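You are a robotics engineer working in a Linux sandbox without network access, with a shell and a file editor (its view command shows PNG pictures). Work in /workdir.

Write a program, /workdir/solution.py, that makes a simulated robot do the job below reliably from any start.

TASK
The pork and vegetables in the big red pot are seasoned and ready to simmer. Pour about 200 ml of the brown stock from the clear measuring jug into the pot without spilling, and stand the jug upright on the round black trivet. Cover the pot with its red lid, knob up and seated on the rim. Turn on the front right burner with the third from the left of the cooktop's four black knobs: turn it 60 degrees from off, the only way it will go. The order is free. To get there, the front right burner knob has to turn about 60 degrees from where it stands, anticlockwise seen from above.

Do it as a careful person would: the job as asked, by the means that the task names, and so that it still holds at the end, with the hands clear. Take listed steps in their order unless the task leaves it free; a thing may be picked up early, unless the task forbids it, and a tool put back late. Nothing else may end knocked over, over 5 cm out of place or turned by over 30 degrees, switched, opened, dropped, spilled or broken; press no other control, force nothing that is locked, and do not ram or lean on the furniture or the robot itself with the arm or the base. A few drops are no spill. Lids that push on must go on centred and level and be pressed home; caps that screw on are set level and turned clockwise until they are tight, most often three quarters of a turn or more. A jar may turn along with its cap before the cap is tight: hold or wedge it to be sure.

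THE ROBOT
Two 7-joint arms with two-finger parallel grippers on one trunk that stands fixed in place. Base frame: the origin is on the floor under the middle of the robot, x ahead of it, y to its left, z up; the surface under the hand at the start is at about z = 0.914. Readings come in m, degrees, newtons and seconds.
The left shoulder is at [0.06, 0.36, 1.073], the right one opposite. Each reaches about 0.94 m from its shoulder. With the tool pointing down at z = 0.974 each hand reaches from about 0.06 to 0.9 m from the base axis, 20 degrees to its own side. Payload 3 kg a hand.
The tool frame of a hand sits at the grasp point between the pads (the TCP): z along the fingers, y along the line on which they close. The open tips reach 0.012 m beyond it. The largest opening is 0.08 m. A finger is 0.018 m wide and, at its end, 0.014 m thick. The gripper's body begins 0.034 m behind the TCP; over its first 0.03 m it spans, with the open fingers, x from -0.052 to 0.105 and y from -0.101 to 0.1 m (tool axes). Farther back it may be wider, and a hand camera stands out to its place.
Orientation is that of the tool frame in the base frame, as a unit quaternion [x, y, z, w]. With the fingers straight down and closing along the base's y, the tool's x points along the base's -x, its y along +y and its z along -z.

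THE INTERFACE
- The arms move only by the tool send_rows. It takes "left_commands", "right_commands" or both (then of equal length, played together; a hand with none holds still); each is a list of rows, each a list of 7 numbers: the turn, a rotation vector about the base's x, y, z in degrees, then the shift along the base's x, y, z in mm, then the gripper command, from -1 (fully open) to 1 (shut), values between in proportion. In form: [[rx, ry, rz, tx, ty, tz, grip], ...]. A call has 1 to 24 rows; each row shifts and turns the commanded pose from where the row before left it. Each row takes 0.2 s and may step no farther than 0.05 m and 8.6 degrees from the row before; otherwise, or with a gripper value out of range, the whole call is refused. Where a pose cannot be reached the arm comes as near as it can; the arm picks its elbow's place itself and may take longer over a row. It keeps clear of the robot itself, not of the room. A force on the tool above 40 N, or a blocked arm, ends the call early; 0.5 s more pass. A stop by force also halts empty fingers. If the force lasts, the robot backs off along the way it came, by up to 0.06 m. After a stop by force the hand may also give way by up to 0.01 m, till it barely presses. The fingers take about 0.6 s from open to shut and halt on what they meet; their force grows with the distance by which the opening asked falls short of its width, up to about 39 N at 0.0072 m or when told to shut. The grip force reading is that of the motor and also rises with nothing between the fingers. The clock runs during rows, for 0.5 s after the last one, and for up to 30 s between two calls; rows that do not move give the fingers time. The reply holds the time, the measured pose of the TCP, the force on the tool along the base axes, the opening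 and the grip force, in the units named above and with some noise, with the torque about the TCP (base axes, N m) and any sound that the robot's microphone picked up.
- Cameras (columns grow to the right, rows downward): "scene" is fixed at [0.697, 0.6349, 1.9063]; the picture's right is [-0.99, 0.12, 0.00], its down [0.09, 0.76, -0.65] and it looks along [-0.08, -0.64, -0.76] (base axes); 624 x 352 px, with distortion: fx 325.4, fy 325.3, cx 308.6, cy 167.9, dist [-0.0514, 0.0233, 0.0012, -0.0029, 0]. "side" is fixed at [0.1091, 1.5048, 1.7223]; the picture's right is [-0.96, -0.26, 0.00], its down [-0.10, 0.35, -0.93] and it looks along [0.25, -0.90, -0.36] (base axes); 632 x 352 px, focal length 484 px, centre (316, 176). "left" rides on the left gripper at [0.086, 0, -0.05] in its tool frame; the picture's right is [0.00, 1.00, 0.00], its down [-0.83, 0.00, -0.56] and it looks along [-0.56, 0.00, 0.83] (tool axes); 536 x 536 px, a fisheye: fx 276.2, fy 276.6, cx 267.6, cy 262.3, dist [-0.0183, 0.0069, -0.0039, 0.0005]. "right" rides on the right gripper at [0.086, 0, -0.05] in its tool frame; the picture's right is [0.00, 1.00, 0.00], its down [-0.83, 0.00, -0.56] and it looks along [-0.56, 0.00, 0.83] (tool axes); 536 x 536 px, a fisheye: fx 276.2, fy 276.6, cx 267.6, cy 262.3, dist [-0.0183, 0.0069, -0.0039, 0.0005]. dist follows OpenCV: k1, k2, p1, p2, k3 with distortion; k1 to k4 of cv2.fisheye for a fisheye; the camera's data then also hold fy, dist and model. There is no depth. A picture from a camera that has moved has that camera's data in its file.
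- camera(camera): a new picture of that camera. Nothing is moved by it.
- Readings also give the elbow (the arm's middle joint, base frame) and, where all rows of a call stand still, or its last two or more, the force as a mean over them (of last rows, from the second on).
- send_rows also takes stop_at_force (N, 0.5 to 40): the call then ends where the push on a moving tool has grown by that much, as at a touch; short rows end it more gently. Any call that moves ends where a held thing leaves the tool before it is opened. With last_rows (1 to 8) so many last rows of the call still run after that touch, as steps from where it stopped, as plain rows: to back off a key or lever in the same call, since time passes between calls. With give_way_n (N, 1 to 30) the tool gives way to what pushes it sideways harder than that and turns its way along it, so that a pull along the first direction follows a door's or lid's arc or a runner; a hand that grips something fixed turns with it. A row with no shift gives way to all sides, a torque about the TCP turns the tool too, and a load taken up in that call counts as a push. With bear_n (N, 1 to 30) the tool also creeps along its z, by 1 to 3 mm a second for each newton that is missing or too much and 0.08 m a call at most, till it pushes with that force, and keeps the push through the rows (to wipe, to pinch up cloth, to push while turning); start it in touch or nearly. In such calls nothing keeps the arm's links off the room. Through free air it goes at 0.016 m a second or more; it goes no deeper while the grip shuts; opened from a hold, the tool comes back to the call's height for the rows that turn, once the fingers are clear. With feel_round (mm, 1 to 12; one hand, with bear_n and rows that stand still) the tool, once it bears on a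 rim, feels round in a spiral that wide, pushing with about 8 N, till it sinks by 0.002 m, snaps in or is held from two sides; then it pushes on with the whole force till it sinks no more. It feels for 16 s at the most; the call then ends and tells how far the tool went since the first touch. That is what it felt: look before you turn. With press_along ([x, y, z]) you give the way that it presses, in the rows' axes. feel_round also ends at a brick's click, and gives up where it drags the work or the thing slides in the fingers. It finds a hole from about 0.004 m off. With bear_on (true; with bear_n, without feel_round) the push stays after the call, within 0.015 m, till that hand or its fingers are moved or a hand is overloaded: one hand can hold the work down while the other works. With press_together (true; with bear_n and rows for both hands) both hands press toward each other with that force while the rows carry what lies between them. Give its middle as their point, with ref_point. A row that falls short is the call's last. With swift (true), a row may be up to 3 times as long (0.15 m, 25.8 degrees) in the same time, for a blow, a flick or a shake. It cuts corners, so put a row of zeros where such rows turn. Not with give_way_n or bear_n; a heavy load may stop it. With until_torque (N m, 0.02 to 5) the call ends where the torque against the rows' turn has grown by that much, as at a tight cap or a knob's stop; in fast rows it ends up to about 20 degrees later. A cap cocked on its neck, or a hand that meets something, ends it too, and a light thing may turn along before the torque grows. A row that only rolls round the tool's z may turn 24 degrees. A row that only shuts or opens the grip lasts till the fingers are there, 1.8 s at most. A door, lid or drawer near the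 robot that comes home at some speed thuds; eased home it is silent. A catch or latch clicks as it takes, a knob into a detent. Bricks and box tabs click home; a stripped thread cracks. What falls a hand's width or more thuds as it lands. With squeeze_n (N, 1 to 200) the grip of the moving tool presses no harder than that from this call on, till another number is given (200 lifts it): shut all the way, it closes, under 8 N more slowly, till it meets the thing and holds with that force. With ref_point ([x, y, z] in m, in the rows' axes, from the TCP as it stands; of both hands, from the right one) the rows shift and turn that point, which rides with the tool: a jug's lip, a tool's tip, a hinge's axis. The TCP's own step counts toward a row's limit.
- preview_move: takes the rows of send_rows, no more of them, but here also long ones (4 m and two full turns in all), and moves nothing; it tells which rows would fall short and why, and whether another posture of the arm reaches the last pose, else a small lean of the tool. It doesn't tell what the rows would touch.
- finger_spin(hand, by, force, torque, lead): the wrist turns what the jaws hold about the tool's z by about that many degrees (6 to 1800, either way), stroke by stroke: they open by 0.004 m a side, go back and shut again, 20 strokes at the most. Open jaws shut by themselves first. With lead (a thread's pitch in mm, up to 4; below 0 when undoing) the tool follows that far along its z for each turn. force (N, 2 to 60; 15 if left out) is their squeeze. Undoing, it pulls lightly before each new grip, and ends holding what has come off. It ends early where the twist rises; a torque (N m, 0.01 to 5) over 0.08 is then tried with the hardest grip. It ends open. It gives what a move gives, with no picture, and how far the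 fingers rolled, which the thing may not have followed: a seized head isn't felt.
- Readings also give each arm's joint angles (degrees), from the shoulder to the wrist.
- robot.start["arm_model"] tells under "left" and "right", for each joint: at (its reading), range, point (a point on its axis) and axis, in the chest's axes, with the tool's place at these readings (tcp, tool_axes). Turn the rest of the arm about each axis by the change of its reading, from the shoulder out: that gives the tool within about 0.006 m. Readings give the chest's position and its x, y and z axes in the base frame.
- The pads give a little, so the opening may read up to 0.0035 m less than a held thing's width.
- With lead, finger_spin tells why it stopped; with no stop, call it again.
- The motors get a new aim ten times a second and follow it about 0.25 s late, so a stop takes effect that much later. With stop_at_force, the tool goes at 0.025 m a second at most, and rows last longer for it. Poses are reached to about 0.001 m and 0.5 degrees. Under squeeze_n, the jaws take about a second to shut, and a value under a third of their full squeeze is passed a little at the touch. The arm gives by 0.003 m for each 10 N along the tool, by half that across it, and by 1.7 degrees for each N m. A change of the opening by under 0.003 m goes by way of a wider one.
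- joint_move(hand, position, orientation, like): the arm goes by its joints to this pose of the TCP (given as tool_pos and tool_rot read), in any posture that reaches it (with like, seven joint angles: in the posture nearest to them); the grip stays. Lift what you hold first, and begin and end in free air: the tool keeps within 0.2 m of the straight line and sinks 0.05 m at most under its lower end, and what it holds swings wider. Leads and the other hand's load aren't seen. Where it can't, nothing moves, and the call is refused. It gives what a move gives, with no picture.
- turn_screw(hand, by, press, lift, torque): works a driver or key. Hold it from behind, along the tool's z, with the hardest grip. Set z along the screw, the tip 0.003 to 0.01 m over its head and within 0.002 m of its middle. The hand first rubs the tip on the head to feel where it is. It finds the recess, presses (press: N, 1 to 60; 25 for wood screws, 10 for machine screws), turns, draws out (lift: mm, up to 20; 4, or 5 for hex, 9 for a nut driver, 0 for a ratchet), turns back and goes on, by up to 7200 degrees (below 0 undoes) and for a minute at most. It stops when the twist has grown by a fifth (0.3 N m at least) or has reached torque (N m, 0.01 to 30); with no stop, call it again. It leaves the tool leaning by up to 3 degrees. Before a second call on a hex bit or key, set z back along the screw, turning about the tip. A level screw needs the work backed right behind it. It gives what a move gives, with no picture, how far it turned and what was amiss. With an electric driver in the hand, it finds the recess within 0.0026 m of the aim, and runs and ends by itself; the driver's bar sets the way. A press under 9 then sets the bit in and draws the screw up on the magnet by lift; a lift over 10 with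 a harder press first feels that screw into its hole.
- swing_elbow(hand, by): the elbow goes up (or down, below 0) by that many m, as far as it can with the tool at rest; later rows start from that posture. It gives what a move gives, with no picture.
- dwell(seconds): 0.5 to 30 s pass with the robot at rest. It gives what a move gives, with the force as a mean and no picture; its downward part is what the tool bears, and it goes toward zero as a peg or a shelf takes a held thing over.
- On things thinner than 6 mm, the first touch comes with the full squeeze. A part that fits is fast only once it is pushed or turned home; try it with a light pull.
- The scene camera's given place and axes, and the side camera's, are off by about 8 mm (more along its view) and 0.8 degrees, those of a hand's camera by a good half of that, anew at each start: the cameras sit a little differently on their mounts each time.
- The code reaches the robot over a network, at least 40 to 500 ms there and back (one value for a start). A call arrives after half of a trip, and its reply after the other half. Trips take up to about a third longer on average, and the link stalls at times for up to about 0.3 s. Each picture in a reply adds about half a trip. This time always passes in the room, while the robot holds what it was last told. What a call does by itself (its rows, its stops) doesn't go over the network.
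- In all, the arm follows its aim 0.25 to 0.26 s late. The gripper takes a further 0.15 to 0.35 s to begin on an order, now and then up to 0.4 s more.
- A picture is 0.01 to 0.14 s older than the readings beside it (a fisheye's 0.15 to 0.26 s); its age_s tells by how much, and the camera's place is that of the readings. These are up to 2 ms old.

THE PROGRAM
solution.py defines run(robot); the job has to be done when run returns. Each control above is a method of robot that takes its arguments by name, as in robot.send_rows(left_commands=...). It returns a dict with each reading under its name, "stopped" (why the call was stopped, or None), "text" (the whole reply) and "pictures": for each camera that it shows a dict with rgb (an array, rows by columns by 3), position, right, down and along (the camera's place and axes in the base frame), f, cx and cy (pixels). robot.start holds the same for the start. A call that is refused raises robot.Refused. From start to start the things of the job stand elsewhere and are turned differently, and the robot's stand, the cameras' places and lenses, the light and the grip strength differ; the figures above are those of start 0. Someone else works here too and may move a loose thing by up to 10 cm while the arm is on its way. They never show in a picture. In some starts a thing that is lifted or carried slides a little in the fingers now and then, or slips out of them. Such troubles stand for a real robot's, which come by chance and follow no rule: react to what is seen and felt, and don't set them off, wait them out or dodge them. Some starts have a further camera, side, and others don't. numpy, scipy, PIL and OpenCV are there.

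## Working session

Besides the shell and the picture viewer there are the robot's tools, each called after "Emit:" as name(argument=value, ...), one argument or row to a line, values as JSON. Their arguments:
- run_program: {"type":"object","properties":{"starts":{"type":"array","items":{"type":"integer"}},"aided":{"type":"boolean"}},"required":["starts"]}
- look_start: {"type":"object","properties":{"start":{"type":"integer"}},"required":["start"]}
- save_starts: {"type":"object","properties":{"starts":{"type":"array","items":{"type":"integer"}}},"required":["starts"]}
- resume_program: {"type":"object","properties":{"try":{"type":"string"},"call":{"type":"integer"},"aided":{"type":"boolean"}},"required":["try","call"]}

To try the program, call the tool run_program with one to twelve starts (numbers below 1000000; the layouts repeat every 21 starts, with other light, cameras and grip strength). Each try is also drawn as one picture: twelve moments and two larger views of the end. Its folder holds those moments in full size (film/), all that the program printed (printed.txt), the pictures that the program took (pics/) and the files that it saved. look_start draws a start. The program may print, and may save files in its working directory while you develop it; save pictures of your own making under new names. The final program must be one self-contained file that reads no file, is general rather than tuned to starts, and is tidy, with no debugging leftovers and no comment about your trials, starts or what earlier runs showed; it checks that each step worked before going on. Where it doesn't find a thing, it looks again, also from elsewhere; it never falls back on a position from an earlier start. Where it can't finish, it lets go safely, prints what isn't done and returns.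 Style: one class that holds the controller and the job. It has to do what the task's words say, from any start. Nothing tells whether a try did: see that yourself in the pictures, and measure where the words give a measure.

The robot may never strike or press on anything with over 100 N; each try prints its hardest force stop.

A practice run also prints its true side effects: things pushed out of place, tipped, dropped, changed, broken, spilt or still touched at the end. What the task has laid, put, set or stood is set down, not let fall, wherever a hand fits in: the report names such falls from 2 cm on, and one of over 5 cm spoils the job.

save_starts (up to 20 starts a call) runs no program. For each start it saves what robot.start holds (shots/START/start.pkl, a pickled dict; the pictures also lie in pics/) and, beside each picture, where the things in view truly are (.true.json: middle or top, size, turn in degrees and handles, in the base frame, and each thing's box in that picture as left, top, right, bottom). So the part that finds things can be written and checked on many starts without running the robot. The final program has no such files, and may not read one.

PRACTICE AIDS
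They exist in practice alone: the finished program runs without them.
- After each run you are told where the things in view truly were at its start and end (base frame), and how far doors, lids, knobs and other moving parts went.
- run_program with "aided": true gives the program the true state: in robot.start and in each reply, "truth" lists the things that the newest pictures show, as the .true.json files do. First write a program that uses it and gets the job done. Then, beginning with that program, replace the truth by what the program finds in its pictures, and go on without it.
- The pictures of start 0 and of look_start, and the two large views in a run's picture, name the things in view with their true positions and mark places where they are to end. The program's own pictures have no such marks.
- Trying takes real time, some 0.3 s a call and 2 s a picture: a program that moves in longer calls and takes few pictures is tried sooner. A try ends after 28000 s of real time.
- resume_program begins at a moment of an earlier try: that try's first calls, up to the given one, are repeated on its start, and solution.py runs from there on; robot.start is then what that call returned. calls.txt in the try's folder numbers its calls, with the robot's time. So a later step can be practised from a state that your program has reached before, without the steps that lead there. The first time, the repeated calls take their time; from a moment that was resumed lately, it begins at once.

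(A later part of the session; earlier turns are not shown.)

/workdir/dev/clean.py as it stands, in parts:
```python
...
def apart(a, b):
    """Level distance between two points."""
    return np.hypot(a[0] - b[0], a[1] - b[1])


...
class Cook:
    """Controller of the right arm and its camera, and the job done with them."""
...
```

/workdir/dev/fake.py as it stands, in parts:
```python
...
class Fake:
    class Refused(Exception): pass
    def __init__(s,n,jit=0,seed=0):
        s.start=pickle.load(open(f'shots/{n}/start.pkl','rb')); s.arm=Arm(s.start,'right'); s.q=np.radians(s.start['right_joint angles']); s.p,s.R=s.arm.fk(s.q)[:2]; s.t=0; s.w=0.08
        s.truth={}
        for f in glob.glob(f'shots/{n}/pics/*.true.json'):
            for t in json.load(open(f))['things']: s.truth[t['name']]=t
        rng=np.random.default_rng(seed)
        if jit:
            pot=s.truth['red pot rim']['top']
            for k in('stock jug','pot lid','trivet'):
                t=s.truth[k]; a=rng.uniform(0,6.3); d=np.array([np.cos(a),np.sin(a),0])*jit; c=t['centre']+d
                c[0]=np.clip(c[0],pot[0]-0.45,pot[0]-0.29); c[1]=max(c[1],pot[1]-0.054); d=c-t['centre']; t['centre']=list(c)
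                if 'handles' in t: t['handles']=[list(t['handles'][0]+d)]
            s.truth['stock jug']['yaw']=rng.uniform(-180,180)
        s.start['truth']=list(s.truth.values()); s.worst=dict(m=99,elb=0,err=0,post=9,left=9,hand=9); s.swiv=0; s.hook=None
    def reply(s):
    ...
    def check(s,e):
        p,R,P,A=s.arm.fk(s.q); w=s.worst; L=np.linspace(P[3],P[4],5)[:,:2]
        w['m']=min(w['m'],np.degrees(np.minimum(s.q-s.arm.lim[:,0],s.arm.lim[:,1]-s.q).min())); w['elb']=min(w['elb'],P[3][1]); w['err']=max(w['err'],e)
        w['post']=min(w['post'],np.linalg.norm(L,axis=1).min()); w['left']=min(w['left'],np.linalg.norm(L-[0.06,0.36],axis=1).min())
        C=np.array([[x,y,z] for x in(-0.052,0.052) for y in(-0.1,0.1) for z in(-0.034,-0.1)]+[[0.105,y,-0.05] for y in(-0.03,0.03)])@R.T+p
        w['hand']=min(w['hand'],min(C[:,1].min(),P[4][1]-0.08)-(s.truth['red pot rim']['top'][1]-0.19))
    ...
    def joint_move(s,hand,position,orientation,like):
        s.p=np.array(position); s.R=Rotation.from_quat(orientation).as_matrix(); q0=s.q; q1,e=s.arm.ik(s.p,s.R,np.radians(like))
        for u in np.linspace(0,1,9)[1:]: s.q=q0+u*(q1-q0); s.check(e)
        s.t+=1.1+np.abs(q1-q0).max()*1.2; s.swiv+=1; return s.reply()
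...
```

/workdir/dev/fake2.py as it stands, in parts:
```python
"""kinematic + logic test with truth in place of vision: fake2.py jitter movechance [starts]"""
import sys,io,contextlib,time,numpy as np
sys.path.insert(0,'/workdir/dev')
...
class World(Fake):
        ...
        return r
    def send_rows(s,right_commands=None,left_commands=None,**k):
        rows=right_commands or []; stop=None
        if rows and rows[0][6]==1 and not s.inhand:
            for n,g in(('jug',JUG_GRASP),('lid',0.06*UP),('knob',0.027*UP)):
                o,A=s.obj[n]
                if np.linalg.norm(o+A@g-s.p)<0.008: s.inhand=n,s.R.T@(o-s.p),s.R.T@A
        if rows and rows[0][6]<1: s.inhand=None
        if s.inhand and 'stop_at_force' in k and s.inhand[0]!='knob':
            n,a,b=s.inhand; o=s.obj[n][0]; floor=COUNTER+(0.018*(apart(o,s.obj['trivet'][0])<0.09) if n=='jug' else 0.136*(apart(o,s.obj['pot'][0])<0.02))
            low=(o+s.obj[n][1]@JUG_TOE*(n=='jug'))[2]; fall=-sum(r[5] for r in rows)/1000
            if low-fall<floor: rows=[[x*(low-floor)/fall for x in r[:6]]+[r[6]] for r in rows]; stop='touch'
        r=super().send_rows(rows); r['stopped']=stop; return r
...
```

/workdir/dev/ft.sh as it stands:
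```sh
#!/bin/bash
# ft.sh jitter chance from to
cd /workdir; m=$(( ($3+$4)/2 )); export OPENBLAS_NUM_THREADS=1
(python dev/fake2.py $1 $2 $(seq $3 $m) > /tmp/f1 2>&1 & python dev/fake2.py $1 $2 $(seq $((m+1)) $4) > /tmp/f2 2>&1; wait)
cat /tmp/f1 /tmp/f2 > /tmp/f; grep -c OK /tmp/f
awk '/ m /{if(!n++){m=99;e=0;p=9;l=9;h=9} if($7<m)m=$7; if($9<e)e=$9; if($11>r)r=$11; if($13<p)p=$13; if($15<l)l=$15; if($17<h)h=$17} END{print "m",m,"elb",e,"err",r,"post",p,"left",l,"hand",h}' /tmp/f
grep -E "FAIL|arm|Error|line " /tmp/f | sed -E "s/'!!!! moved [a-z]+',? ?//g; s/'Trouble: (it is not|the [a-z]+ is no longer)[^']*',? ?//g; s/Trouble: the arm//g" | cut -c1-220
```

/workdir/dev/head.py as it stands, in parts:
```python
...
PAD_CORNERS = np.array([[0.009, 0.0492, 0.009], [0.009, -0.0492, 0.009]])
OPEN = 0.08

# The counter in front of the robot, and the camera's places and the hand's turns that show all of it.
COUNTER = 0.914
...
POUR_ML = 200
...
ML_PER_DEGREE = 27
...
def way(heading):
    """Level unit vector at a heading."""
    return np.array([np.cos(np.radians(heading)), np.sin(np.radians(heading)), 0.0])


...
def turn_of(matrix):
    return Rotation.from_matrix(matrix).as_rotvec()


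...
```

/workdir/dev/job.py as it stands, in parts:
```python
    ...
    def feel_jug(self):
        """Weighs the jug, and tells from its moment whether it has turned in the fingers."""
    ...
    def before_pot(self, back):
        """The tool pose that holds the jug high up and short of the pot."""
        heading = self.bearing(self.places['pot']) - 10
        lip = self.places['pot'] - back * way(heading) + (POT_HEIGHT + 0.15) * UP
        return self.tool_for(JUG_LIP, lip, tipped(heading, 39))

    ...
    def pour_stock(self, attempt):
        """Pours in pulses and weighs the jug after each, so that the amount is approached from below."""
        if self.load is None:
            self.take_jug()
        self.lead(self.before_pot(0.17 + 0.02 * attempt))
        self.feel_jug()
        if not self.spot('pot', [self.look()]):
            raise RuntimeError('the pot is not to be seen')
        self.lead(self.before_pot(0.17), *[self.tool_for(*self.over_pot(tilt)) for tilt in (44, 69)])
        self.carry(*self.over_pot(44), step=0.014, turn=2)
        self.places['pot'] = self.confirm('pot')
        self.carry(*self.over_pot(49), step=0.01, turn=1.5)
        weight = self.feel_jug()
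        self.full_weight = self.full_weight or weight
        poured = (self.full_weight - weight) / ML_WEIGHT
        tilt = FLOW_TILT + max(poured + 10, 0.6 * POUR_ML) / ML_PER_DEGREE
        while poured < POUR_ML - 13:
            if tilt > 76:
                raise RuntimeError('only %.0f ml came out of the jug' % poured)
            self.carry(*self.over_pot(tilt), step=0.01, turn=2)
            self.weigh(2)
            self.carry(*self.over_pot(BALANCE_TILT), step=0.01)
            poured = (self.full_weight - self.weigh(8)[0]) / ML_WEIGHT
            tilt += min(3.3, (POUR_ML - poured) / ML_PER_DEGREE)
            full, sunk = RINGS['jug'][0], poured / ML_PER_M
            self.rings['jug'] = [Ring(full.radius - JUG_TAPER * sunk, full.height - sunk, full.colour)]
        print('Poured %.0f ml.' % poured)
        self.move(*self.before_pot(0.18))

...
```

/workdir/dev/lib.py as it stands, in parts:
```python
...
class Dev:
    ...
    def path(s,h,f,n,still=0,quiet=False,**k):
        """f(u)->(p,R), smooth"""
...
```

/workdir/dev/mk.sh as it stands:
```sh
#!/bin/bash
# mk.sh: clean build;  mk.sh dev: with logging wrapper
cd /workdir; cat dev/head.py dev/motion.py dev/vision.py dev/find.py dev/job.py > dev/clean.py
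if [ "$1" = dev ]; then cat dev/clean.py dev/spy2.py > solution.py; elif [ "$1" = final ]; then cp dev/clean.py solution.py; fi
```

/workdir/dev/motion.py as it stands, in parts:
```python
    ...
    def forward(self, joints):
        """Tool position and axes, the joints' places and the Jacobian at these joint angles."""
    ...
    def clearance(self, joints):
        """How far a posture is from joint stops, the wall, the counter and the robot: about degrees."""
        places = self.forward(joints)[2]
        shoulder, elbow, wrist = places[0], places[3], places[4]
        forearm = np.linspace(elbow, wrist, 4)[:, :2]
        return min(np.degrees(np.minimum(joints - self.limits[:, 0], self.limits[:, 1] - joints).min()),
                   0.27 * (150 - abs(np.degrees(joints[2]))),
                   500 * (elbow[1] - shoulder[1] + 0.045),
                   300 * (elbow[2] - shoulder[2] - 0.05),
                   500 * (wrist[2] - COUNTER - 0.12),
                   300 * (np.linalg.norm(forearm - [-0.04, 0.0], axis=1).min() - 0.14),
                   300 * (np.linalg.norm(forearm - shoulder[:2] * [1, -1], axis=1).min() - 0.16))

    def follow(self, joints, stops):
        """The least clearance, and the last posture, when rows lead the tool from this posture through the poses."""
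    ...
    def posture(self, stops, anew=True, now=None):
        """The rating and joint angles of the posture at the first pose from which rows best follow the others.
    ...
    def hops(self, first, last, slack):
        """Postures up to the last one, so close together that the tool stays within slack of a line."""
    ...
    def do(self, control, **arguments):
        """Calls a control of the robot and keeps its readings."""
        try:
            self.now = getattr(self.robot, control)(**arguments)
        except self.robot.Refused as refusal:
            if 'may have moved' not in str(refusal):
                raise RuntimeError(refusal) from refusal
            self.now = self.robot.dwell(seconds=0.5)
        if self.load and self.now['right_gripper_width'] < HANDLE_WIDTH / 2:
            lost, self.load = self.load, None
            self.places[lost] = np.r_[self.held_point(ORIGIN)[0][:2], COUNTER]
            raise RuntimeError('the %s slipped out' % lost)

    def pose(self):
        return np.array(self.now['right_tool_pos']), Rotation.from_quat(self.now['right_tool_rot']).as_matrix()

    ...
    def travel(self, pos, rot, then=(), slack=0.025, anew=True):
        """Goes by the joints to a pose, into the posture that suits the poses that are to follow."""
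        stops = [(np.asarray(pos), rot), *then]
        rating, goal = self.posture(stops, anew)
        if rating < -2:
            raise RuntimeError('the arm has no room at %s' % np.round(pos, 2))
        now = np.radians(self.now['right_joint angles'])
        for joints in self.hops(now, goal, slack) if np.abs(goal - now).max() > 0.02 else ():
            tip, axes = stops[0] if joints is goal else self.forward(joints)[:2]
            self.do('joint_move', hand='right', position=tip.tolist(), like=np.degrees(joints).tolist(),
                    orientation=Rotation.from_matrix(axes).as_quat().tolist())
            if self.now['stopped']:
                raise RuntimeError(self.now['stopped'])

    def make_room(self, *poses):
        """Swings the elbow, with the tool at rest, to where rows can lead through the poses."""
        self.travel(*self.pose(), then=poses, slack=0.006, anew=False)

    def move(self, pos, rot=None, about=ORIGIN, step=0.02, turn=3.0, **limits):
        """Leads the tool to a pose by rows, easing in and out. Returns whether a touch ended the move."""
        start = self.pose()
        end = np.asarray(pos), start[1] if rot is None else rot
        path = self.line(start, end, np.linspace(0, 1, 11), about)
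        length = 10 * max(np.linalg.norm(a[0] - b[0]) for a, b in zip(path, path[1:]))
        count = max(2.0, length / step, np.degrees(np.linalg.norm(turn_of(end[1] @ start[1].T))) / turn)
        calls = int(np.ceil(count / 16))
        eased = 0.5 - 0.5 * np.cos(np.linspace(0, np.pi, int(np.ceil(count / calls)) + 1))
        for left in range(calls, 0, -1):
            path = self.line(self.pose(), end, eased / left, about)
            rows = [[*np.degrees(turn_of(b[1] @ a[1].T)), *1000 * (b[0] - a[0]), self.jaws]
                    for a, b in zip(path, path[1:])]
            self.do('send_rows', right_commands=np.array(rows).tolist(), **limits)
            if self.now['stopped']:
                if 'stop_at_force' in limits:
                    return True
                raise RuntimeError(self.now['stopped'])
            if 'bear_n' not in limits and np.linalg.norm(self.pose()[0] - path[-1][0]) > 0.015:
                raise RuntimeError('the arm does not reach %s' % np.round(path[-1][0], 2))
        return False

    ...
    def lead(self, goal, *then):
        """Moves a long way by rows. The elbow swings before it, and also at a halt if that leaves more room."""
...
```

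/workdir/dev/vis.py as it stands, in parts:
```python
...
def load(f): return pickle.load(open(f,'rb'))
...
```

Emit:
run_program(
  starts=[316],
  aided=true,
)

```text
start 316: the program crashed; ended at 49 s after 40 calls; force stops 0; side effects: none; picture: runs/016_start316/film.png
truly, at the start (base frame, m): stock jug middle [0.461, -0.063, 0.986], turned -62.0 degrees; cast iron pot middle [0.85, -0.35, 0.999], turned -98.0 degrees; trivet middle [0.468, 0.365, 0.923], turned -92.0 degrees; pot lid middle [0.45, -0.341, 0.948], turned 3.0 degrees; red pot rim top [0.85, -0.35, 1.054], turned -90.0 degrees; front right burner knob middle [0.669, -0.228, 0.925], turned to 0.0 degrees (shut 0.0, open 150.0); rear right burner knob middle [0.669, -0.328, 0.925], turned to 0.0 degrees (shut 0.0, open 150.0); smoked pork chunk middle [0.81, -0.338, 0.965], turned -90.0 degrees
truly, at the end (base frame, m): stock jug middle [0.461, -0.063, 0.986], turned -62.0 degrees; cast iron pot middle [0.85, -0.35, 0.999], turned -98.0 degrees; trivet middle [0.468, 0.365, 0.923], turned -92.0 degrees; pot lid middle [0.45, -0.341, 0.948], turned 3.0 degrees; red pot rim top [0.85, -0.35, 1.054], turned -90.0 degrees; front right burner knob middle [0.669, -0.228, 0.925], turned to 0.0 degrees (shut 0.0, open 150.0); black pepper cap middle [0.675, 0.385, 0.995], turned -70.0 degrees; coarse salt cap middle [0.685, 0.29, 0.989], turned -78.0 degrees; black pepper jar middle [0.675, 0.385, 0.957], turned -70.0 degrees; coarse salt jar middle [0.685, 0.29, 0.954], turned -78.0 degrees; top drawer middle [0.578, 0.401, 0.784], slid to 0.0 (shut 0.0, open 0.475); garlic powder cap middle [0.69, 0.475, 0.995], turned -85.0 degrees; rear left burner knob middle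 [0.669, 0.157, 0.925], turned to 0.0 degrees (shut 0.0, open 150.0); garlic powder jar middle [0.69, 0.475, 0.957], turned -85.0 degrees; oven mode dial middle [0.317, 0.02, 0.812], turned to 0.0 degrees (shut 0.0, open 270.0); front left burner knob middle [0.669, 0.057, 0.925], turned to 0.0 degrees (shut 0.0, open 150.0)
truly, parts that move: front right burner knob turns from 0 (shut) to 150 (open) degrees: 0 at the start, 0 to 0 on the way, 0 at the end; rear right burner knob turns from 0 (shut) to 150 (open) degrees: 0 at the start, 0 to 0 on the way, 0 at the end; front left burner knob turns from 0 (shut) to 150 (open) degrees: 0 at the start, 0 to 0 on the way, 0 at the end; rear left burner knob turns from 0 (shut) to 150 (open) degrees: 0 at the start, 0 to 0 on the way, 0 at the end; top drawer slides from 0 (shut) to 475 (open) mm: 0 at the start, 0 to 0 on the way, 0 at the end; pepper mill crank turns from 0 (shut) to 360 (open) degrees: 0 at the start, 0 to 0 on the way, 0 at the end; oven mode dial turns from 0 (shut) to 270 (open) degrees: 0 at the start, 0 to 0 on the way, 0 at the end
k 0.170 wrist 0.246 
back -0.020 [0.409 0.343 1.058] [  48   38   31   95 -127   72  -51] back 0.159 wrist 0.236 
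    up 5 mm: ok
back 0.000 [0.389 0.338 1.059] [  51   35   30   98 -125   73  -50] back 0.149 wrist 0.224 
    up 5 mm: ok
back 0.010 [0.381 0.334 1.059] [  51   34   30  100 -124   74  -50] back 0.146 wrist 0.221 
    up 5 mm: ok
back 0.020 [0.371 0.329 1.06 ] [  51   33   30  101 -124   74  -49] back 0.144 wrist 0.217 
    up 5 mm: ok
back 0.030 [0.362 0.327 1.059] [  52   32   30  102 -123   75  -49] back 0.140 wrist 0.213 
    up 5 mm: ok
back 0.045 [0.347 0.322 1.058] [  52   31   31  105 -122   76  -48] back 0.138 wrist 0.208 
    up 5 mm: REFUSED it found no way there; nothing moved
rows up [0.348 0.321 1.133] [  30   34   58  105 -128   82  -60] back 0.140 wrist 0.221 
    up 5 mm: ok
rows away [0.42  0.2   1.199] [  10    4   57  120 -119   55  -50] back 0.280 wrist 0.352 
    up 5 mm: ok
left [11.5, -71.8, -32.2, 100.9, -47.7, 136.9, -38.5] [-0.2053, 0.4564, 1.2352]
ok
ok
start [0.427 0.352 1.06 ] [  49   39   29   92 -128   70  -52] back 0.171 wrist 0.247 
back -0.020 [0.409 0.343 1.059] [  49   37   30   96 -126   72  -51] back 0.160 wrist 0.235 
    up 5 mm: ok
back 0.000 [0.39  0.337 1.059] [  50   35   30   98 -125   73  -50] back 0.150 wrist 0.225 
    up 5 mm: ok
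back 0.010 [0.381 0.334 1.06 ] [  52   34   29  100 -124   73  -50] back 0.147 wrist 0.222 
    up 5 mm: ok
back 0.020 [0.37  0.331 1.06 ] [  52   33   29  101 -123   74  -49] back 0.142 wrist 0.216 
    up 5 mm: ok
back 0.030 [0.362 0.326 1.06 ] [  20   64   75  107 -155   98  -70] back 0.141 wrist 0.229 
    up 5 mm: REFUSED it found no way there; nothing moved
back 0.045 [0.362 0.326 1.059] [  20   64   75  106 -155   98  -70] back 0.141 wrist 0.229 
    up 5 mm: REFUSED it found no way there; nothing moved
Traceback (most recent call last):
  File "solution.py", line 1062, in run
    c.shift(0.075 * UP); state('rows up')
    ~~~~~~~^^^^^^^^^^^^
  File "solution.py", line 318, in shift
    return self.move(self.pose()[0] + by, **how)
           ~~~~~~~~~^^^^^^^^^^^^^^^^^^^^^^^^^^^^
  File "solution.py", line 314, in move
    raise RuntimeError('the arm does not reach %s' % np.round(path[-1][0], 2))
RuntimeError: the arm does not reach [0.36 0.33 1.13]
```

```bash
cd /workdir; for s in 316 317 318 320 321 322; do echo "== $s"; f=runs/015_start$s/log.txt; awk '/>> pour_stock/{exit} /candidates/' $f | cut -c22-75 | tail -4 | tr '\n' ' '; echo; grep -E "fit study_jug|fit confirm|fit cover|jug_heading" $f | sed 's/   == //; s/tilt \[[^]]*\]//' | tr '\n' ';'; echo;  grep weigh $f | sed 's/   == weigh \[\]//' | tr '\n' ' '; echo; awk '/>> set_down_jug/{p=1} />> seek/{p=0} p' $f | grep send | sed 's/ g .*//' | cut -c1-130; grep -c BAD $f; grep -E "SOUND|TEXT" $f | cut -c1-60,200-400; grep '^#' $f | awk '{split($3,a,"+"); if (a[2]>m) m=a[2]; t=a[1]} END{print "longest",m,"total",t}'; done
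```

```text
== 316
[0.699, [0.4543, -0.0494, 0.914]], [0.099, [0.8039, -0 [0.697, [0.4683, 0.3643, 0.914]], [0.086, [0.4699, 0.3 [0.844, [0.4506, -0.3401, 0.914]], [0.044, [0.8839, -0 [0.778, [0.85, -0.3494, 0.914]], [0.078, [0.929, 0.185 
fit study_jug [0.4543, -0.0497, 0.914]  agree 0.93;jug_heading [] [118.0, 9.034] ;fit confirm [0.4554, -0.0523, 0.914]  agree 0.57;fit study_jug [0.4534, -0.0491, 0.914]  agree 0.93;jug_heading [] [-41.0, 8.853] ;fit confirm [0.4538, -0.0494, 0.914]  agree 0.88;fit confirm [0.4534, -0.0494, 0.914]  agree 0.57;fit confirm [0.8508, -0.3501, 0.914]  agree 0.86;fit confirm [0.4684, 0.3657, 0.914]  agree 0.69;
 [6.045, -0.1401]   [6.0375, -0.0228]   [5.36, 0.0583]   [5.11, 0.0041]   [4.67, 0.0912]   [4.405, 0.0115]   [4.025, 0.088]   [4.0738, -0.0034]   [4.075, -0.1379]   [4.0162, -0.1187]  
#156 232.7 3223+7 send 0.4623 0.3642 1.1455 F [-0.9, -0.7, -2.9] M [-0.05, 0.17, 0.01] mF 
#157 235.5 3231+9 send 0.4647 0.3654 1.1086 F [-0.1, 0.0, -1.6] M [-0.01, 0.02, -0.01] mF 
#158 238.1 3240+10 send 0.4242 0.3506 1.0891 F [0.3, 0.8, -2.7] M [-0.05, 0.11, 0.01] mF 
#159 240.3 3250+8 send 0.4243 0.3504 1.0890 F [-0.5, 0.5, -2.1] M [0.0, 0.07, 0.03] mF [-0.51, -0.23, -0.79]
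#160 243.1 3257+12 send 0.3898 0.3369 1.0592 F [-0.7, -0.1, -3.4] M [-0.08, 0.21, 0.0] mF 
#161 245.3 3269+10 send 0.3897 0.3369 1.0590 F [-0.6, -0.5, -2.3] M [0.02, 0.23, 0.02] mF [-0.04, 0.06, -0.64]
#162 246.5 3279+3 send 0.3896 0.3369 1.0591 F [-0.2, 0.0, -0.7] M [0.0, 0.0, -0.04] mF [0.01, 0.01, -0.9]
#163 249.2 3282+6 send 0.3464 0.3214 1.0597 F [-0.2, -0.3, -0.2] M [0.01, 0.01, -0.05] mF 
0
   TEXT ['heard: thud']
longest 187 total joint_move
== 317
[0.788, [0.4638, -0.0997, 0.914]], [0.102, [0.8785, 0. [0.739, [0.5302, 0.2676, 0.914]], [0.072, [0.553, -0.4 [0.733, [0.5228, -0.4534, 0.914]], [0.041, [0.9412, -0 [0.781, [0.8988, -0.3995, 0.914]], [0.067, [0.966, 0.1 
fit study_jug [0.464, -0.0998, 0.914]  agree 0.91;jug_heading [] [-120.0, 9.919] ;fit confirm [0.4639, -0.1, 0.914]  agree 1.00;fit study_jug [0.4634, -0.0997, 0.914]  agree 0.90;jug_heading [] [-47.0, 5.364] ;fit confirm [0.4635, -0.0997, 0.914]  agree 0.82;fit confirm [0.4618, -0.098, 0.914]  agree 0.51;fit confirm [0.8998, -0.3998, 0.914]  agree 0.87;fit confirm [0.5297, 0.2684, 0.914]  agree 0.65;fit confirm [0.5228, -0.4539, 0.914]  agree 0.99;fit cover_pot [0.6867, -0.3421, 1.1086]  agree 0.92;fit confirm [0.9001, -0.4001, 0.914]  agree 0.71;fit cover_pot [0.9019, -0.4002, 1.05]  agree 0.94;
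 [6.0837, -0.0796]   [5.9038, -0.0406]   [5.085, 0.045]   [4.9262, 0.0023]   [4.365, 0.0542]   [4.1288, 0.009]   [3.835, 0.0944]   [3.8738, 0.0148]   [3.8338, -0.1276]   [3.9288, -0.1161]   [16.65, 0.0132]  
#155 246.0 3583+9 send 0.5260 0.2685 1.1423 F [-0.6, 0.5, -4.1] M [0.01, 0.12, 0.02] mF 
#156 248.7 3592+11 send 0.5237 0.2683 1.1122 F [-0.2, 0.7, -2.7] M [0.01, 0.11, 0.01] mF 
#157 251.6 3603+15 send 0.4811 0.2584 1.0920 F [0.7, 0.1, -3.4] M [-0.07, 0.12, 0.0] mF 
#158 253.9 3618+10 send 0.4816 0.2582 1.0919 F [-0.1, -0.4, -1.8] M [0.06, 0.15, -0.01] mF [-0.91, -0.15, -0.38]
#159 256.9 3628+16 send 0.4450 0.2500 1.0622 F [-0.5, 0.0, -2.9] M [-0.05, 0.27, -0.02] mF 
#160 259.2 3644+11 send 0.4447 0.2496 1.0610 F [0.7, 0.6, -0.7] M [0.14, 0.04, -0.03] mF [0.0, -0.48, -0.34]
#161 260.7 3655+6 send 0.4447 0.2496 1.0610 F [-0.6, 0.3, 0.1] M [-0.04, -0.02, 0.01] mF [-0.04, -0.15, 0.17]
#162 262.3 3661+4 send 0.4015 0.2388 1.0564 F [-0.3, 0.0, 1.4] M [0.0, 0.01, -0.01] mF 
#163 263.8 3665+3 send 0.4013 0.2388 1.1347 F [-0.1, -0.7, -0.4] M [-0.02, 0.01, -0.02] mF 
0
longest 302 total 5260
== 318
[0.837, [0.471, -0.1524, 0.914]], [0.112, [1.0792, -0. [0.726, [0.5353, 0.2391, 0.914]], [0.058, [0.5399, -0. [0.664, [0.5071, -0.5038, 0.914]], [0.052, [0.9533, -0 [0.824, [0.9001, -0.4508, 0.914]], [0.062, [0.7061, 0. 
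fit study_jug [0.4712, -0.1523, 0.914]  agree 0.91;jug_heading [] [99.0, 9.949] ;fit confirm [0.471, -0.1518, 0.914]  agree 0.75;fit study_jug [0.4722, -0.1547, 0.914]  agree 0.91;jug_heading [] [-39.0, 6.305] ;fit confirm [0.472, -0.1544, 0.914]  agree 0.91;fit confirm [0.4697, -0.1532, 0.914]  agree 0.53;fit confirm [0.9006, -0.4504, 0.914]  agree 0.88;fit confirm [0.5352, 0.2395, 0.914]  agree 0.67;fit confirm [0.5068, -0.504, 0.914]  agree 0.95;fit cover_pot [0.6923, -0.3825, 1.1091]  agree 0.93;fit confirm [0.9004, -0.4506, 0.914]  agree 0.70;fit cover_pot [0.9016, -0.4503, 1.0502]  agree 0.92;
 [6.0375, -0.11]   [5.8838, -0.0206]   [5.04, 0.0905]   [4.7537, 0.0228]   [4.42, 0.0941]   [4.1112, 0.0118]   [3.98, 0.0747]   [3.8425, 0.0306]   [3.9725, -0.1084]   [3.8562, -0.1098]   [16.75, -0.0125]  
#150 225.5 3282+9 send 0.5312 0.2372 1.1427 F [-0.4, -0.3, -3.6] M [-0.05, 0.13, -0.02] mF 
#151 228.4 3290+11 send 0.5309 0.2390 1.1088 F [-0.3, 0.3, -2.6] M [-0.08, 0.08, 0.0] mF 
#152 231.0 3302+12 send 0.4875 0.2306 1.0905 F [-0.2, 0.3, -2.4] M [-0.04, 0.14, -0.01] mF 
#153 233.2 3314+11 send 0.4872 0.2305 1.0902 F [-0.5, 0.5, -0.8] M [-0.01, -0.04, -0.01] mF [-0.33, -0.35, -0.82]
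#154 235.8 3325+13 send 0.4515 0.2223 1.0665 F [-0.7, -0.4, -1.1] M [-0.05, 0.02, -0.06] mF 
#155 238.1 3337+9 send 0.4514 0.2222 1.0663 F [-0.3, -1.3, -0.2] M [-0.02, -0.08, -0.03] mF [-0.08, -0.24, -0.88]
#156 239.3 3346+6 send 0.4445 0.2215 1.0608 F [-0.6, 0.0, -3.9] M [-0.01, 0.25, 0.01] mF 
#157 241.5 3352+9 send 0.4443 0.2213 1.0594 F [-1.1, 0.2, -0.2] M [0.03, -0.1, -0.01] mF [-0.86, -0.29, -0.46]
#158 243.6 3362+7 send 0.4446 0.2213 1.0599 F [0.1, 0.6, -0.2] M [0.01, -0.03, -0.01] mF [0.23, 0.0, -0.45]
#159 245.0 3369+4 send 0.4010 0.2121 1.0566 F [0.5, 0.3, -0.8] M [0.01, -0.01, 0.01] mF 
#160 246.5 3372+3 send 0.4019 0.2117 1.1338 F [0.0, 0.7, -0.5] M [-0.02, -0.05, 0.02] mF 
0
longest 189 total 3851
== 320
[0.68, [0.5744, -0.1032, 0.914]], [0.135, [0.8855, 0.4 [0.732, [0.5506, 0.2226, 0.914]], [0.074, [0.927, 0.40 [0.747, [0.5399, -0.3704, 0.914]], [0.034, [0.9188, -0 [0.768, [0.8994, -0.3994, 0.914]], [0.062, [0.735, 0.1 
fit study_jug [0.5743, -0.1034, 0.914]  agree 0.85;jug_heading [] [41.0, 8.25] ;fit confirm [0.5746, -0.1032, 0.914]  agree 0.79;fit study_jug [0.5735, -0.1027, 0.914]  agree 0.87;jug_heading [] [-37.0, 6.788] ;fit confirm [0.5736, -0.1029, 0.914]  agree 0.79;fit confirm [0.5728, -0.1025, 0.914]  agree 0.77;fit confirm [0.8999, -0.3997, 0.914]  agree 0.88;fit confirm [0.5502, 0.2228, 0.914]  agree 0.66;fit confirm [0.5399, -0.3705, 0.914]  agree 0.91;fit cover_pot [0.687, -0.3436, 1.1097]  agree 0.86;fit confirm [0.8998, -0.3997, 0.914]  agree 0.70;fit cover_pot [0.9001, -0.4001, 1.0501]  agree 0.92;
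 [6.005, -0.1291]   [6.0963, -0.0358]   [5.39, 0.0363]   [5.0438, 0.0035]   [4.56, 0.0753]   [4.3013, 0.001]   [4.23, 0.1014]   [4.0912, -0.0115]   [4.0825, -0.1324]   [4.1112, -0.1131]   [16.51, -0.0055]  
#149 225.3 3177+9 send 0.5459 0.2229 1.1423 F [0.1, -0.2, -3.8] M [-0.04, 0.15, 0.03] mF 
#150 228.0 3186+10 send 0.5462 0.2219 1.1084 F [-0.6, 0.4, -3.3] M [-0.06, 0.01, 0.0] mF 
#151 230.7 3196+11 send 0.5026 0.2141 1.0890 F [-0.5, 0.6, -4.3] M [-0.05, 0.22, 0.0] mF 
#152 233.0 3207+9 send 0.5031 0.2139 1.0880 F [0.6, 0.6, -0.4] M [0.03, 0.03, 0.03] mF [-0.78, -0.12, -0.64]
#153 235.8 3216+12 send 0.4664 0.2088 1.0586 F [-1.2, -1.4, 2.9] M [-0.05, 0.19, -0.01] mF 
#154 238.1 3228+10 send 0.4662 0.2088 1.0587 F [0.0, 0.0, -0.4] M [-0.01, 0.15, 0.0] mF [0.18, 0.14, -0.13]
#155 239.4 3238+3 send 0.4659 0.2089 1.0578 F [0.6, 0.9, 0.3] M [-0.01, -0.02, 0.0] mF [0.05, -0.25, 0.31]
#156 240.8 3241+4 send 0.4219 0.2018 1.0570 F [-0.8, -0.3, 0.5] M [0.0, -0.02, -0.01] mF 
#157 242.4 3245+4 send 0.4202 0.2009 1.1341 F [-0.3, 0.6, 0.2] M [0.0, 0.04, 0.02] mF 
0
longest 200 total 3802
== 321
[0.664, [0.423, -0.0427, 0.914]], [0.102, [0.8044, -0. [0.721, [0.4948, 0.332, 0.914]], [0.069, [0.4754, 0.30 [0.808, [0.49, -0.3218, 0.914]], [0.048, [0.8853, -0.3 [0.75, [0.8497, -0.3507, 0.914]], [0.056, [0.5216, -0. 
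fit study_jug [0.423, -0.0425, 0.914]  agree 0.91;jug_heading [] [169.0, 17.031] ;fit confirm [0.423, -0.0425, 0.914]  agree 1.00;fit study_jug [0.4225, -0.044, 0.914]  agree 0.90;jug_heading [] [-53.0, 9.142] ;fit confirm [0.4223, -0.0439, 0.914]  agree 0.88;fit confirm [0.4218, -0.0434, 0.914]  agree 0.51;fit confirm [0.8501, -0.3509, 0.914]  agree 0.85;fit confirm [0.4951, 0.3336, 0.914]  agree 0.73;fit confirm [0.49, -0.322, 0.914]  agree 0.90;fit cover_pot [0.6333, -0.3074, 1.1105]  agree 0.97;fit confirm [0.8501, -0.3507, 0.914]  agree 0.71;fit cover_pot [0.85, -0.3519, 1.0501]  agree 0.90;
 [6.0762, -0.114]   [6.08, -0.0337]   [5.37, 0.0362]   [4.9012, -0.0109]   [4.47, 0.0666]   [4.2875, 0.0068]   [4.055, 0.0486]   [4.0475, 0.0054]   [4.0525, -0.1174]   [4.09, -0.1289]   [16.49, 0.0487]  
#151 253.2 3014+9 send 0.4903 0.3328 1.1433 F [0.2, 0.9, -4.2] M [-0.05, 0.16, -0.01] mF 
#152 256.0 3022+10 send 0.4909 0.3321 1.1081 F [0.5, 0.2, -2.3] M [-0.03, 0.03, -0.03] mF 
#153 259.0 3033+15 send 0.4493 0.3175 1.0884 F [-0.4, -1.3, -3.7] M [-0.09, 0.2, 0.01] mF 
#154 261.4 3048+10 send 0.4487 0.3173 1.0876 F [-0.1, 0.3, 0.3] M [0.0, -0.04, -0.02] mF [-0.6, -0.31, -0.55]
#155 264.1 3057+12 send 0.4142 0.3065 1.0595 F [0.2, 0.1, -3.2] M [-0.14, 0.28, 0.02] mF 
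#156 266.5 3069+9 send 0.4141 0.3065 1.0588 F [0.3, 0.2, -2.6] M [-0.06, 0.08, 0.02] mF [-0.02, 0.23, -0.54]
#157 267.8 3078+4 send 0.4141 0.3066 1.0591 F [0.6, 0.6, -0.6] M [0.02, -0.06, 0.02] mF [-0.2, -0.23, -0.86]
#158 269.4 3082+3 send 0.3712 0.2922 1.0589 F [-0.4, -0.4, 0.1] M [-0.05, -0.05, 0.0] mF 
#159 271.0 3085+3 send 0.3721 0.2932 1.1347 F [-0.4, -1.1, -0.7] M [0.02, -0.01, -0.01] mF 
0
longest 216 total 3567
== 322
[0.694, [0.4113, -0.114, 0.914]], [0.118, [0.7769, -0. [0.798, [0.4726, 0.1982, 0.914]], [0.071, [0.8297, -0. [0.817, [0.4897, -0.3713, 0.914]], [0.062, [0.8776, -0 [0.803, [0.8496, -0.4009, 0.914]], [0.071, [0.5247, -0 
fit study_jug [0.411, -0.1144, 0.914]  agree 0.91;jug_heading [] [-113.0, 5.992] ;fit confirm [0.4109, -0.1142, 0.914]  agree 0.95;fit study_jug [0.412, -0.1161, 0.914]  agree 0.90;jug_heading [] [-60.0, 6.772] ;fit confirm [0.4114, -0.1157, 0.914]  agree 0.86;fit confirm [0.4111, -0.1151, 0.914]  agree 0.54;fit confirm [0.8498, -0.4006, 0.914]  agree 0.90;fit confirm [0.4722, 0.1985, 0.914]  agree 0.69;fit confirm [0.4895, -0.3712, 0.914]  agree 0.90;fit cover_pot [0.636, -0.3426, 1.1069]  agree 0.98;fit confirm [0.8498, -0.4006, 0.914]  agree 0.75;fit cover_pot [0.8504, -0.4014, 1.0502]  agree 0.90;
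 [6.0775, -0.1266]   [6.0425, -0.0364]   [5.075, 0.0629]   [5.0312, 0.0042]   [4.51, 0.0633]   [4.2175, 0.0111]   [4.135, 0.0765]   [3.9588, 0.0022]   [3.9638, -0.1262]   [3.935, -0.1232]   [16.59, -0.0166]  
#154 239.0 3303+8 send 0.4678 0.1980 1.1423 F [-0.3, -0.4, -3.8] M [-0.02, 0.14, -0.02] mF 
#155 241.7 3311+13 send 0.4672 0.1970 1.1081 F [0.0, -0.5, -3.8] M [-0.05, 0.1, -0.03] mF 
#156 244.5 3324+14 send 0.4253 0.1860 1.0886 F [0.1, -0.7, -4.0] M [-0.06, 0.23, 0.01] mF 
#157 246.8 3337+10 send 0.4249 0.1854 1.0873 F [-0.3, 1.0, -0.1] M [0.11, -0.07, 0.06] mF [-0.28, 0.28, -1.2]
#158 249.5 3347+14 send 0.3904 0.1780 1.0603 F [-1.2, 0.0, -4.3] M [-0.07, 0.28, 0.0] mF 
#159 251.8 3360+9 send 0.3904 0.1781 1.0585 F [0.8, -0.3, -0.2] M [0.08, -0.05, -0.05] mF [-0.03, -0.32, -0.9]
#160 253.1 3369+4 send 0.3904 0.1782 1.0583 F [-0.3, 0.1, 1.3] M [-0.04, -0.01, 0.01] mF [0.16, -0.12, -0.17]
#161 254.7 3373+3 send 0.3459 0.1666 1.0582 F [-0.4, 0.4, 0.3] M [0.01, -0.01, 0.0] mF 
#164 258.6 3381+3 send 0.3462 0.1660 1.1348 F [-0.6, 1.1, 0.6] M [-0.01, -0.04, 0.0] mF 
0
longest 223 total 3880
```

```bash
cd /workdir; grep -B3 -A2 TEXT runs/015_start316/log.txt | cut -c1-220; cat > dev/w1.py <<'E'
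import re,glob,numpy as np
np.set_printoptions(precision=2,suppress=True,linewidth=200)
S=[];L=[]
for f in sorted(glob.glob('runs/01[45]*/log.txt')):
    cur=[];G=[];T=[]
    for l in open(f):
        m=re.match(r'#\d+ +([\d.]+) +\d+\+(\d+) dwel.* mF \[(.*?)\]',l)
        if m: cur.append(-float(m.group(3).split(',')[2])); T.append(int(m.group(2)))
        elif 'weigh' in l:
            if len(cur)>=8: G.append((np.array(cur[-8:]),sum(T[-8:])))
            cur=[];T=[]
        elif l.startswith('#'): cur=[];T=[]
    print(f[5:17],' '.join('%.2f(%.2f|%ds)'%(g.mean(),g.std(ddof=1),t) for g,t in G))
    S+=[g.var(ddof=1) for g,t in G]; L+=[np.corrcoef(g[1:],g[:-1])[0,1] for g,t in G]
print(np.sqrt(np.mean(S)),np.mean(L))
E
python dev/w1.py
```

```text
#94 139.8  508+4 dwel 0.6700 -0.3209 1.2328 F [-0.2, 0.6, -5.7] M [0.04, 0.05, -0.02] mF [-0.07, 0.28, -5.86] g 42.8 w 0.0221 q [  -2  -10    6  122  -16   30 -156] elb -0.351   
   == weigh [] [6.0375, -0.0228] 
#95 141.7  513+131 send 0.6913 -0.3238 1.2365 F [-0.4, -0.2, -5.0] M [0.01, -0.04, 0.01] mF  g 43.2 w 0.0221 q [  -1   -4    5  109   -9   45 -161] elb -0.353   
   TEXT ['heard: thud']
#96 143.1  644+187 dwel 0.6914 -0.3238 1.2367 F [0.2, -1.2, -6.2] M [-0.04, -0.06, 0.0] mF [-0.08, 0.27, -5.3] g 42.9 w 0.0221 q [  -1   -4    5  109   -9   45 -161] elb -0.353   
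#97 144.5  831+167 dwel 0.6914 -0.3238 1.2367 F [0.0, -0.5, -5.6] M [-0.01, -0.05, 0.0] mF [0.06, -0.31, -5.42] g 43.1 w 0.0221 q [  -1   -4    5  109   -9   45 -161] elb -0.353   
014_start206 6.01(0.09|48s) 6.03(0.14|59s) 4.99(0.19|336s) 4.20(0.20|186s) 4.00(0.12|75s) 4.03(0.19|50s) 4.04(0.12|45s)
014_start210 6.03(0.08|56s) 6.02(0.15|65s) 4.68(0.19|632s) 4.21(0.10|171s) 3.97(0.10|110s) 4.06(0.21|52s) 4.03(0.13|46s)
014_start214 5.97(0.10|60s) 5.95(0.09|124s) 4.40(0.17|443s) 4.09(0.12|143s) 4.03(0.11|47s) 4.01(0.20|46s)
014_start218 6.06(0.13|49s) 6.02(0.13|55s) 5.06(0.11|394s) 4.49(0.15|124s) 3.94(0.17|208s) 3.94(0.15|38s) 4.01(0.12|36s)
015_start316 6.04(0.11|45s) 6.04(0.12|53s) 5.11(0.19|328s) 4.40(0.14|220s) 4.07(0.08|290s) 4.08(0.14|36s) 4.02(0.17|30s)
015_start317 6.08(0.12|66s) 5.90(0.11|70s) 4.93(0.10|326s) 4.13(0.11|251s) 3.87(0.15|268s) 3.83(0.17|52s) 3.93(0.10|47s)
015_start318 6.04(0.13|43s) 5.88(0.14|52s) 4.75(0.17|341s) 4.11(0.15|230s) 3.84(0.15|273s) 3.97(0.13|36s) 3.86(0.20|38s)
015_start320 6.00(0.08|42s) 6.10(0.16|61s) 5.04(0.17|427s) 4.30(0.15|205s) 4.09(0.07|183s) 4.08(0.16|37s) 4.11(0.14|31s)
015_start321 6.08(0.18|45s) 6.08(0.22|55s) 4.90(0.16|249s) 4.29(0.10|129s) 4.05(0.06|121s) 4.05(0.15|50s) 4.09(0.14|48s)
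015_start322 6.08(0.13|37s) 6.04(0.11|61s) 5.03(0.13|369s) 4.22(0.16|204s) 3.96(0.11|209s) 3.96(0.20|31s) 3.94(0.17|37s)
0.143782818739943 -0.15848829522766744
```

```bash
cd /workdir; python - <<'E'
p='dev/motion.py'; s=open(p).read()
def rep(a,b):
    global s
    assert s.count(a)==1,a
    s=s.replace(a,b)
rep('''        places = self.forward(joints)[2]
        shoulder, elbow, wrist = places[0], places[3], places[4]
        forearm = np.linspace(elbow, wrist, 4)[:, :2]
''','''        tip, rot, places, _ = self.forward(joints)
        shoulder, elbow, wrist = places[0], places[3], places[4]
        limb = np.vstack([np.linspace(elbow, wrist, 4), tip - HAND_LENGTH * rot[:, 2]])[:, :2]
''')
rep("np.linalg.norm(forearm - [-0.04, 0.0]","np.linalg.norm(limb - [-0.04, 0.0]")
rep("np.linalg.norm(forearm - shoulder[:2]","np.linalg.norm(limb - shoulder[:2]")
rep("                raise RuntimeError(refusal) from refusal\n","                raise\n")
rep('''        """Goes by the joints to a pose, into the posture that suits the poses that are to follow."""
        stops = [(np.asarray(pos), rot), *then]
        rating, goal = self.posture(stops, anew)
        if rating < -2:
            raise RuntimeError('the arm has no room at %s' % np.round(pos, 2))
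        now = np.radians(self.now['right_joint angles'])
        for joints in self.hops(now, goal, slack) if np.abs(goal - now).max() > 0.02 else ():
            tip, axes = stops[0] if joints is goal else self.forward(joints)[:2]
            self.do('joint_move', hand='right', position=tip.tolist(), like=np.degrees(joints).tolist(),
                    orientation=Rotation.from_matrix(axes).as_quat().tolist())
''','''        """Goes by the joints to a pose, into the posture that suits the poses that are to follow.

        Where the robot refuses that, rows lead the rest of the way."""
        stops = [(np.asarray(pos), rot), *then]
        now = np.radians(self.now['right_joint angles'])
        rating, goal = self.posture(stops, anew)
        if rating < np.clip(self.clearance(now), -20, 0) - 2:
            raise RuntimeError('the arm has no room at %s' % np.round(pos, 2))
        for joints in self.hops(now, goal, slack) if np.abs(goal - now).max() > 0.02 else ():
            tip, axes = stops[0] if joints is goal else self.forward(joints)[:2]
            try:
                self.do('joint_move', hand='right', position=tip.tolist(), like=np.degrees(joints).tolist(),
                        orientation=Rotation.from_matrix(axes).as_quat().tolist())
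            except self.robot.Refused:
                self.move(pos, rot)
                return
''')
rep('''            if 'bear_n' not in limits and np.linalg.norm(self.pose()[0] - path[-1][0]) > 0.015:
''','''            short = np.r_[self.pose()[0] - path[-1][0], 0.1 * turn_of(self.pose()[1] @ path[-1][1].T)]
            if 'bear_n' not in limits and np.linalg.norm(short) > 0.015:
''')
open(p,'w').write(s)
p='dev/head.py'; s=open(p).read()
rep("OPEN = 0.08\n","OPEN = 0.08\nHAND_LENGTH = 0.24\n")
open(p,'w').write(s)
p='dev/job.py'; s=open(p).read()
rep('''        self.lead(self.before_pot(0.17 + 0.02 * attempt))
        self.feel_jug()
''','''        self.lead(self.before_pot(0.17 + 0.02 * attempt))
        weight = self.feel_jug()
''')
rep('''        weight = self.feel_jug()
        self.full_weight =''','''        weight = (weight + self.feel_jug()) / 2
        self.full_weight =''')
rep("tilt += min(3.3, (POUR_ML - poured) / ML_PER_DEGREE)","tilt += min(3.3, (POUR_ML - 5 - poured) / ML_PER_DEGREE)")
open(p,'w').write(s)
p='dev/fake.py'; s=open(p).read()
rep("left=9,hand=9)","left=9,hand=9,back=9)")
rep("        C=np.array([[x,y,z]","        w['back']=min(w['back'],np.linalg.norm((p-0.24*R[:,2])[:2]-[0.06,0.36]))\n        C=np.array([[x,y,z]")
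open(p,'w').write(s)
E
sed -i 's/if(\$17<h)h=\$17}/if($17<h)h=$17; if(!b||$19<b)b=$19}/; s/"hand",h}/"hand",h,"back",b}/' dev/ft.sh
dev/mk.sh; timeout 560 dev/ft.sh 0 0 0 20 | tail -30; cat /tmp/f | cut -c1-150
```

```text
21
m 10.9 elb -0.386 err 0.0002 post 0.12 left 0.238 hand 0.0306 back 0.146
0 OK t253 c150 cpu6 m 22.9 elb -0.37 err 0.0002 post 0.197 left 0.281 hand 0.0306 back 0.194 
1 OK t298 c174 cpu13 m 17.9 elb -0.373 err 0.000199 post 0.138 left 0.238 hand 0.0717 back 0.146 
2 OK t290 c173 cpu11 m 23.5 elb -0.372 err 0.000199 post 0.149 left 0.274 hand 0.089 back 0.188 
3 OK t296 c173 cpu13 m 21.4 elb -0.377 err 0.000198 post 0.169 left 0.293 hand 0.0943 back 0.207 
4 OK t291 c172 cpu9 m 28.3 elb -0.36 err 0.000196 post 0.18 left 0.274 hand 0.0742 back 0.196 
5 OK t287 c169 cpu6 m 24.6 elb -0.371 err 0.00019 post 0.206 left 0.305 hand 0.0928 back 0.22 
6 OK t297 c174 cpu17 m 16.7 elb -0.368 err 0.000199 post 0.125 left 0.241 hand 0.0517 back 0.156 
7 OK t289 c173 cpu17 m 16.7 elb -0.381 err 0.000193 post 0.14 left 0.254 hand 0.0884 back 0.192 
8 OK t295 c174 cpu9 m 25 elb -0.371 err 0.000199 post 0.149 left 0.26 hand 0.0928 back 0.216 
9 OK t289 c172 cpu8 m 14.1 elb -0.38 err 0.0002 post 0.152 left 0.331 hand 0.0884 back 0.242 
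10 OK t296 c174 cpu9 m 21 elb -0.372 err 0.000198 post 0.192 left 0.281 hand 0.0638 back 0.214 
11 OK t290 c169 cpu7 m 33.2 elb -0.366 err 0.000197 post 0.212 left 0.35 hand 0.0927 back 0.271 
12 OK t288 c174 cpu14 m 10.9 elb -0.375 err 0.0002 post 0.152 left 0.278 hand 0.0746 back 0.204 
13 OK t297 c175 cpu11 m 15.7 elb -0.381 err 0.000199 post 0.168 left 0.278 hand 0.0778 back 0.188 
14 OK t285 c168 cpu8 m 24.6 elb -0.372 err 0.00019 post 0.156 left 0.302 hand 0.0759 back 0.217 
15 OK t255 c150 cpu8 m 26.5 elb -0.361 err 0.000196 post 0.222 left 0.275 hand 0.0778 back 0.204 
16 OK t291 c172 cpu9 m 25.3 elb -0.372 err 0.000192 post 0.201 left 0.251 hand 0.0928 back 0.164 
17 OK t290 c172 cpu14 m 13.1 elb -0.386 err 0.000199 post 0.12 left 0.265 hand 0.0737 back 0.218 
18 OK t288 c171 cpu8 m 24.7 elb -0.374 err 0.000191 post 0.159 left 0.329 hand 0.0923 back 0.24 
19 OK t290 c171 cpu6 m 32.5 elb -0.367 err 0.000199 post 0.215 left 0.366 hand 0.0855 back 0.283 
20 OK t297 c174 cpu11 m 24.6 elb -0.372 err 0.000192 post 0.148 left 0.256 hand 0.0733 back 0.196 
```

```bash
cd /workdir; cat > dev/g2.py <<'E'
import sys, pickle, re, numpy as np
sys.path.insert(0,'dev')
import clean as C
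class R: pass
r=R(); r.start=pickle.load(open('shots/1/start.pkl','rb')); c=C.Cook(r)
np.set_printoptions(precision=3,suppress=True,linewidth=200)
tag=''
for l in open(sys.argv[1]):
    if l.startswith('>>'): tag=l.split()[1]
    m=re.match(r'#(\d+) .*? (send|join) .* q \[(.*?)\]',l)
    if not m: continue
    q=np.radians([float(x) for x in m.group(3).split()]); tip,rot,pl,_=c.forward(q)
    if c.clearance(q)<float(sys.argv[2]): print(tag,m.group(1),m.group(2),tip,'head %.0f'%np.degrees(np.arctan2(rot[1,2],rot[0,2])),'clear %.0f'%c.clearance(q),'back %.3f'%C.apart(tip-0.24*rot[:,2],[0.06,0.36]),m.group(3))
E
for n in 1 6 16; do python dev/fake2.py 0 0 $n; python dev/g2.py /tmp/fake.log 10; done
```

```text
1 OK t298 c174 cpu11 m 17.9 elb -0.373 err 0.000199 post 0.138 left 0.238 hand 0.0717 back 0.146 
seek 129 join [0.386 0.315 1.162] head 12 clear -4 back 0.147  31  32  56  90 -93  73 -85
6 OK t297 c174 cpu16 m 16.7 elb -0.368 err 0.000199 post 0.125 left 0.241 hand 0.0517 back 0.156 
confirm 42 send [0.325 0.04  1.041] head -39 clear 8 back 0.187  31  31  57 119 -79 129 -31
seek 129 join [0.405 0.3   1.161] head 7 clear -2 back 0.154  31  32  55  91 -97  77 -70
16 OK t291 c172 cpu6 m 25.3 elb -0.372 err 0.000192 post 0.201 left 0.251 hand 0.0928 back 0.164 
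seek 127 join [0.409 0.285 1.164] head 6 clear 1 back 0.163  32  28  51  93 -93  75 -71
```

```bash
cd /workdir; python - <<'E'
p='dev/fake2.py'; s=open(p).read()
s=s.replace("    def send_rows(s,right_commands=None,left_commands=None,**k):\n        rows=right_commands or []; stop=None","""    def joint_move(s,**k):
        if s.rng.random()<float(os.environ.get('REFUSE',0)): raise s.Refused('it found no way there; nothing moved')
        return super().joint_move(**k)
    def send_rows(s,right_commands=None,left_commands=None,**k):
        rows=right_commands or []; stop=None""").replace("import sys,io","import os,sys,io")
open(p,'w').write(s)
E
REFUSE=0.1 timeout 570 dev/ft.sh 0 0 0 20 | tail -30
```

```text
17
m 0 elb -0.59 err 0.127 post 0.0399 left 0.242 hand 0.0306 back 0.156
1 FAIL t301 c172 cpu11 m 0 elb -0.581 err 0.0912 post 0.138 left 0.251 hand 0.0721 back 0.204 [' does not reach [ 0.65 -0.19  1.16].', ' finds no way to [ 0.61 -0.14  1.16].', ' has no room at [ 0.64 -0.2   1.12].', ' ha
5 FAIL t278 c165 cpu6 m 0 elb -0.586 err 0.121 post 0.206 left 0.305 hand 0.0928 back 0.22 [' does not reach [ 0.7  -0.24  1.16].', ' has no room at [ 0.68 -0.25  1.12].', ' has no room at [ 0.68 -0.25  1.12].', ' has no
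10 FAIL t280 c164 cpu26 m 29.4 elb -0.59 err 0.000199 post 0.191 left 0.281 hand 0.047 back 0.211 ['Trouble: maximum recursion depth exceeded.', 'Trouble: maximum recursion depth exceeded.', 'Trouble: maximum recursion d
11 OK t319 c181 cpu5 m 0 elb -0.366 err 0.127 post 0.0644 left 0.35 hand 0.0927 back 0.27 [' does not reach [ 0.53 -0.03  1.16].']
17 FAIL t289 c170 cpu11 m 0 elb -0.581 err 0.091 post 0.12 left 0.265 hand 0.0747 back 0.218 [' does not reach [ 0.65 -0.19  1.16].', ' finds no way to [ 0.61 -0.14  1.16].', ' has no room at [ 0.64 -0.2   1.12].', ' has
```

```bash
cd /workdir; timeout 575 dev/ft.sh 0.1 0.05 21 80 | tail -30
```

```text
57
m 7.46 elb -0.417 err 0.014 post 0.0791 left 0.209 hand 0.0306 back 0.134
25 FAIL t228 c143 cpu23 m 14.5 elb -0.36 err 0.014 post 0.215 left 0.289 hand 0.0742 back 0.237 [' has no room at [0.57 0.32 1.16].', ' has no room at [0.58 0.32 1.18].', ' has no room at [0.58 0.32 1.2 ].', ' has no roo
33 OK t365 c214 cpu23 m 11.7 elb -0.417 err 0.000197 post 0.128 left 0.222 hand 0.0721 back 0.19 [' has no room at [ 0.29 -0.    1.12].', ]
48 FAIL t132 c81 cpu38 m 35.9 elb -0.389 err 0.000197 post 0.141 left 0.326 hand 0.0517 back 0.232 [' has no room at [0.28 0.1  1.12].', ' has no room at [0.28 0.1  1.12].', ' has no room at [0.28 0.1  1.12].', ' has no 
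54 FAIL t137 c83 cpu34 m 22.4 elb -0.393 err 0.00019 post 0.143 left 0.323 hand 0.095 back 0.229 [' has no room at [0.27 0.08 1.12].', ' has no room at [0.27 0.08 1.12].', ' has no room at [0.27 0.08 1.12].', ' has no ro
```

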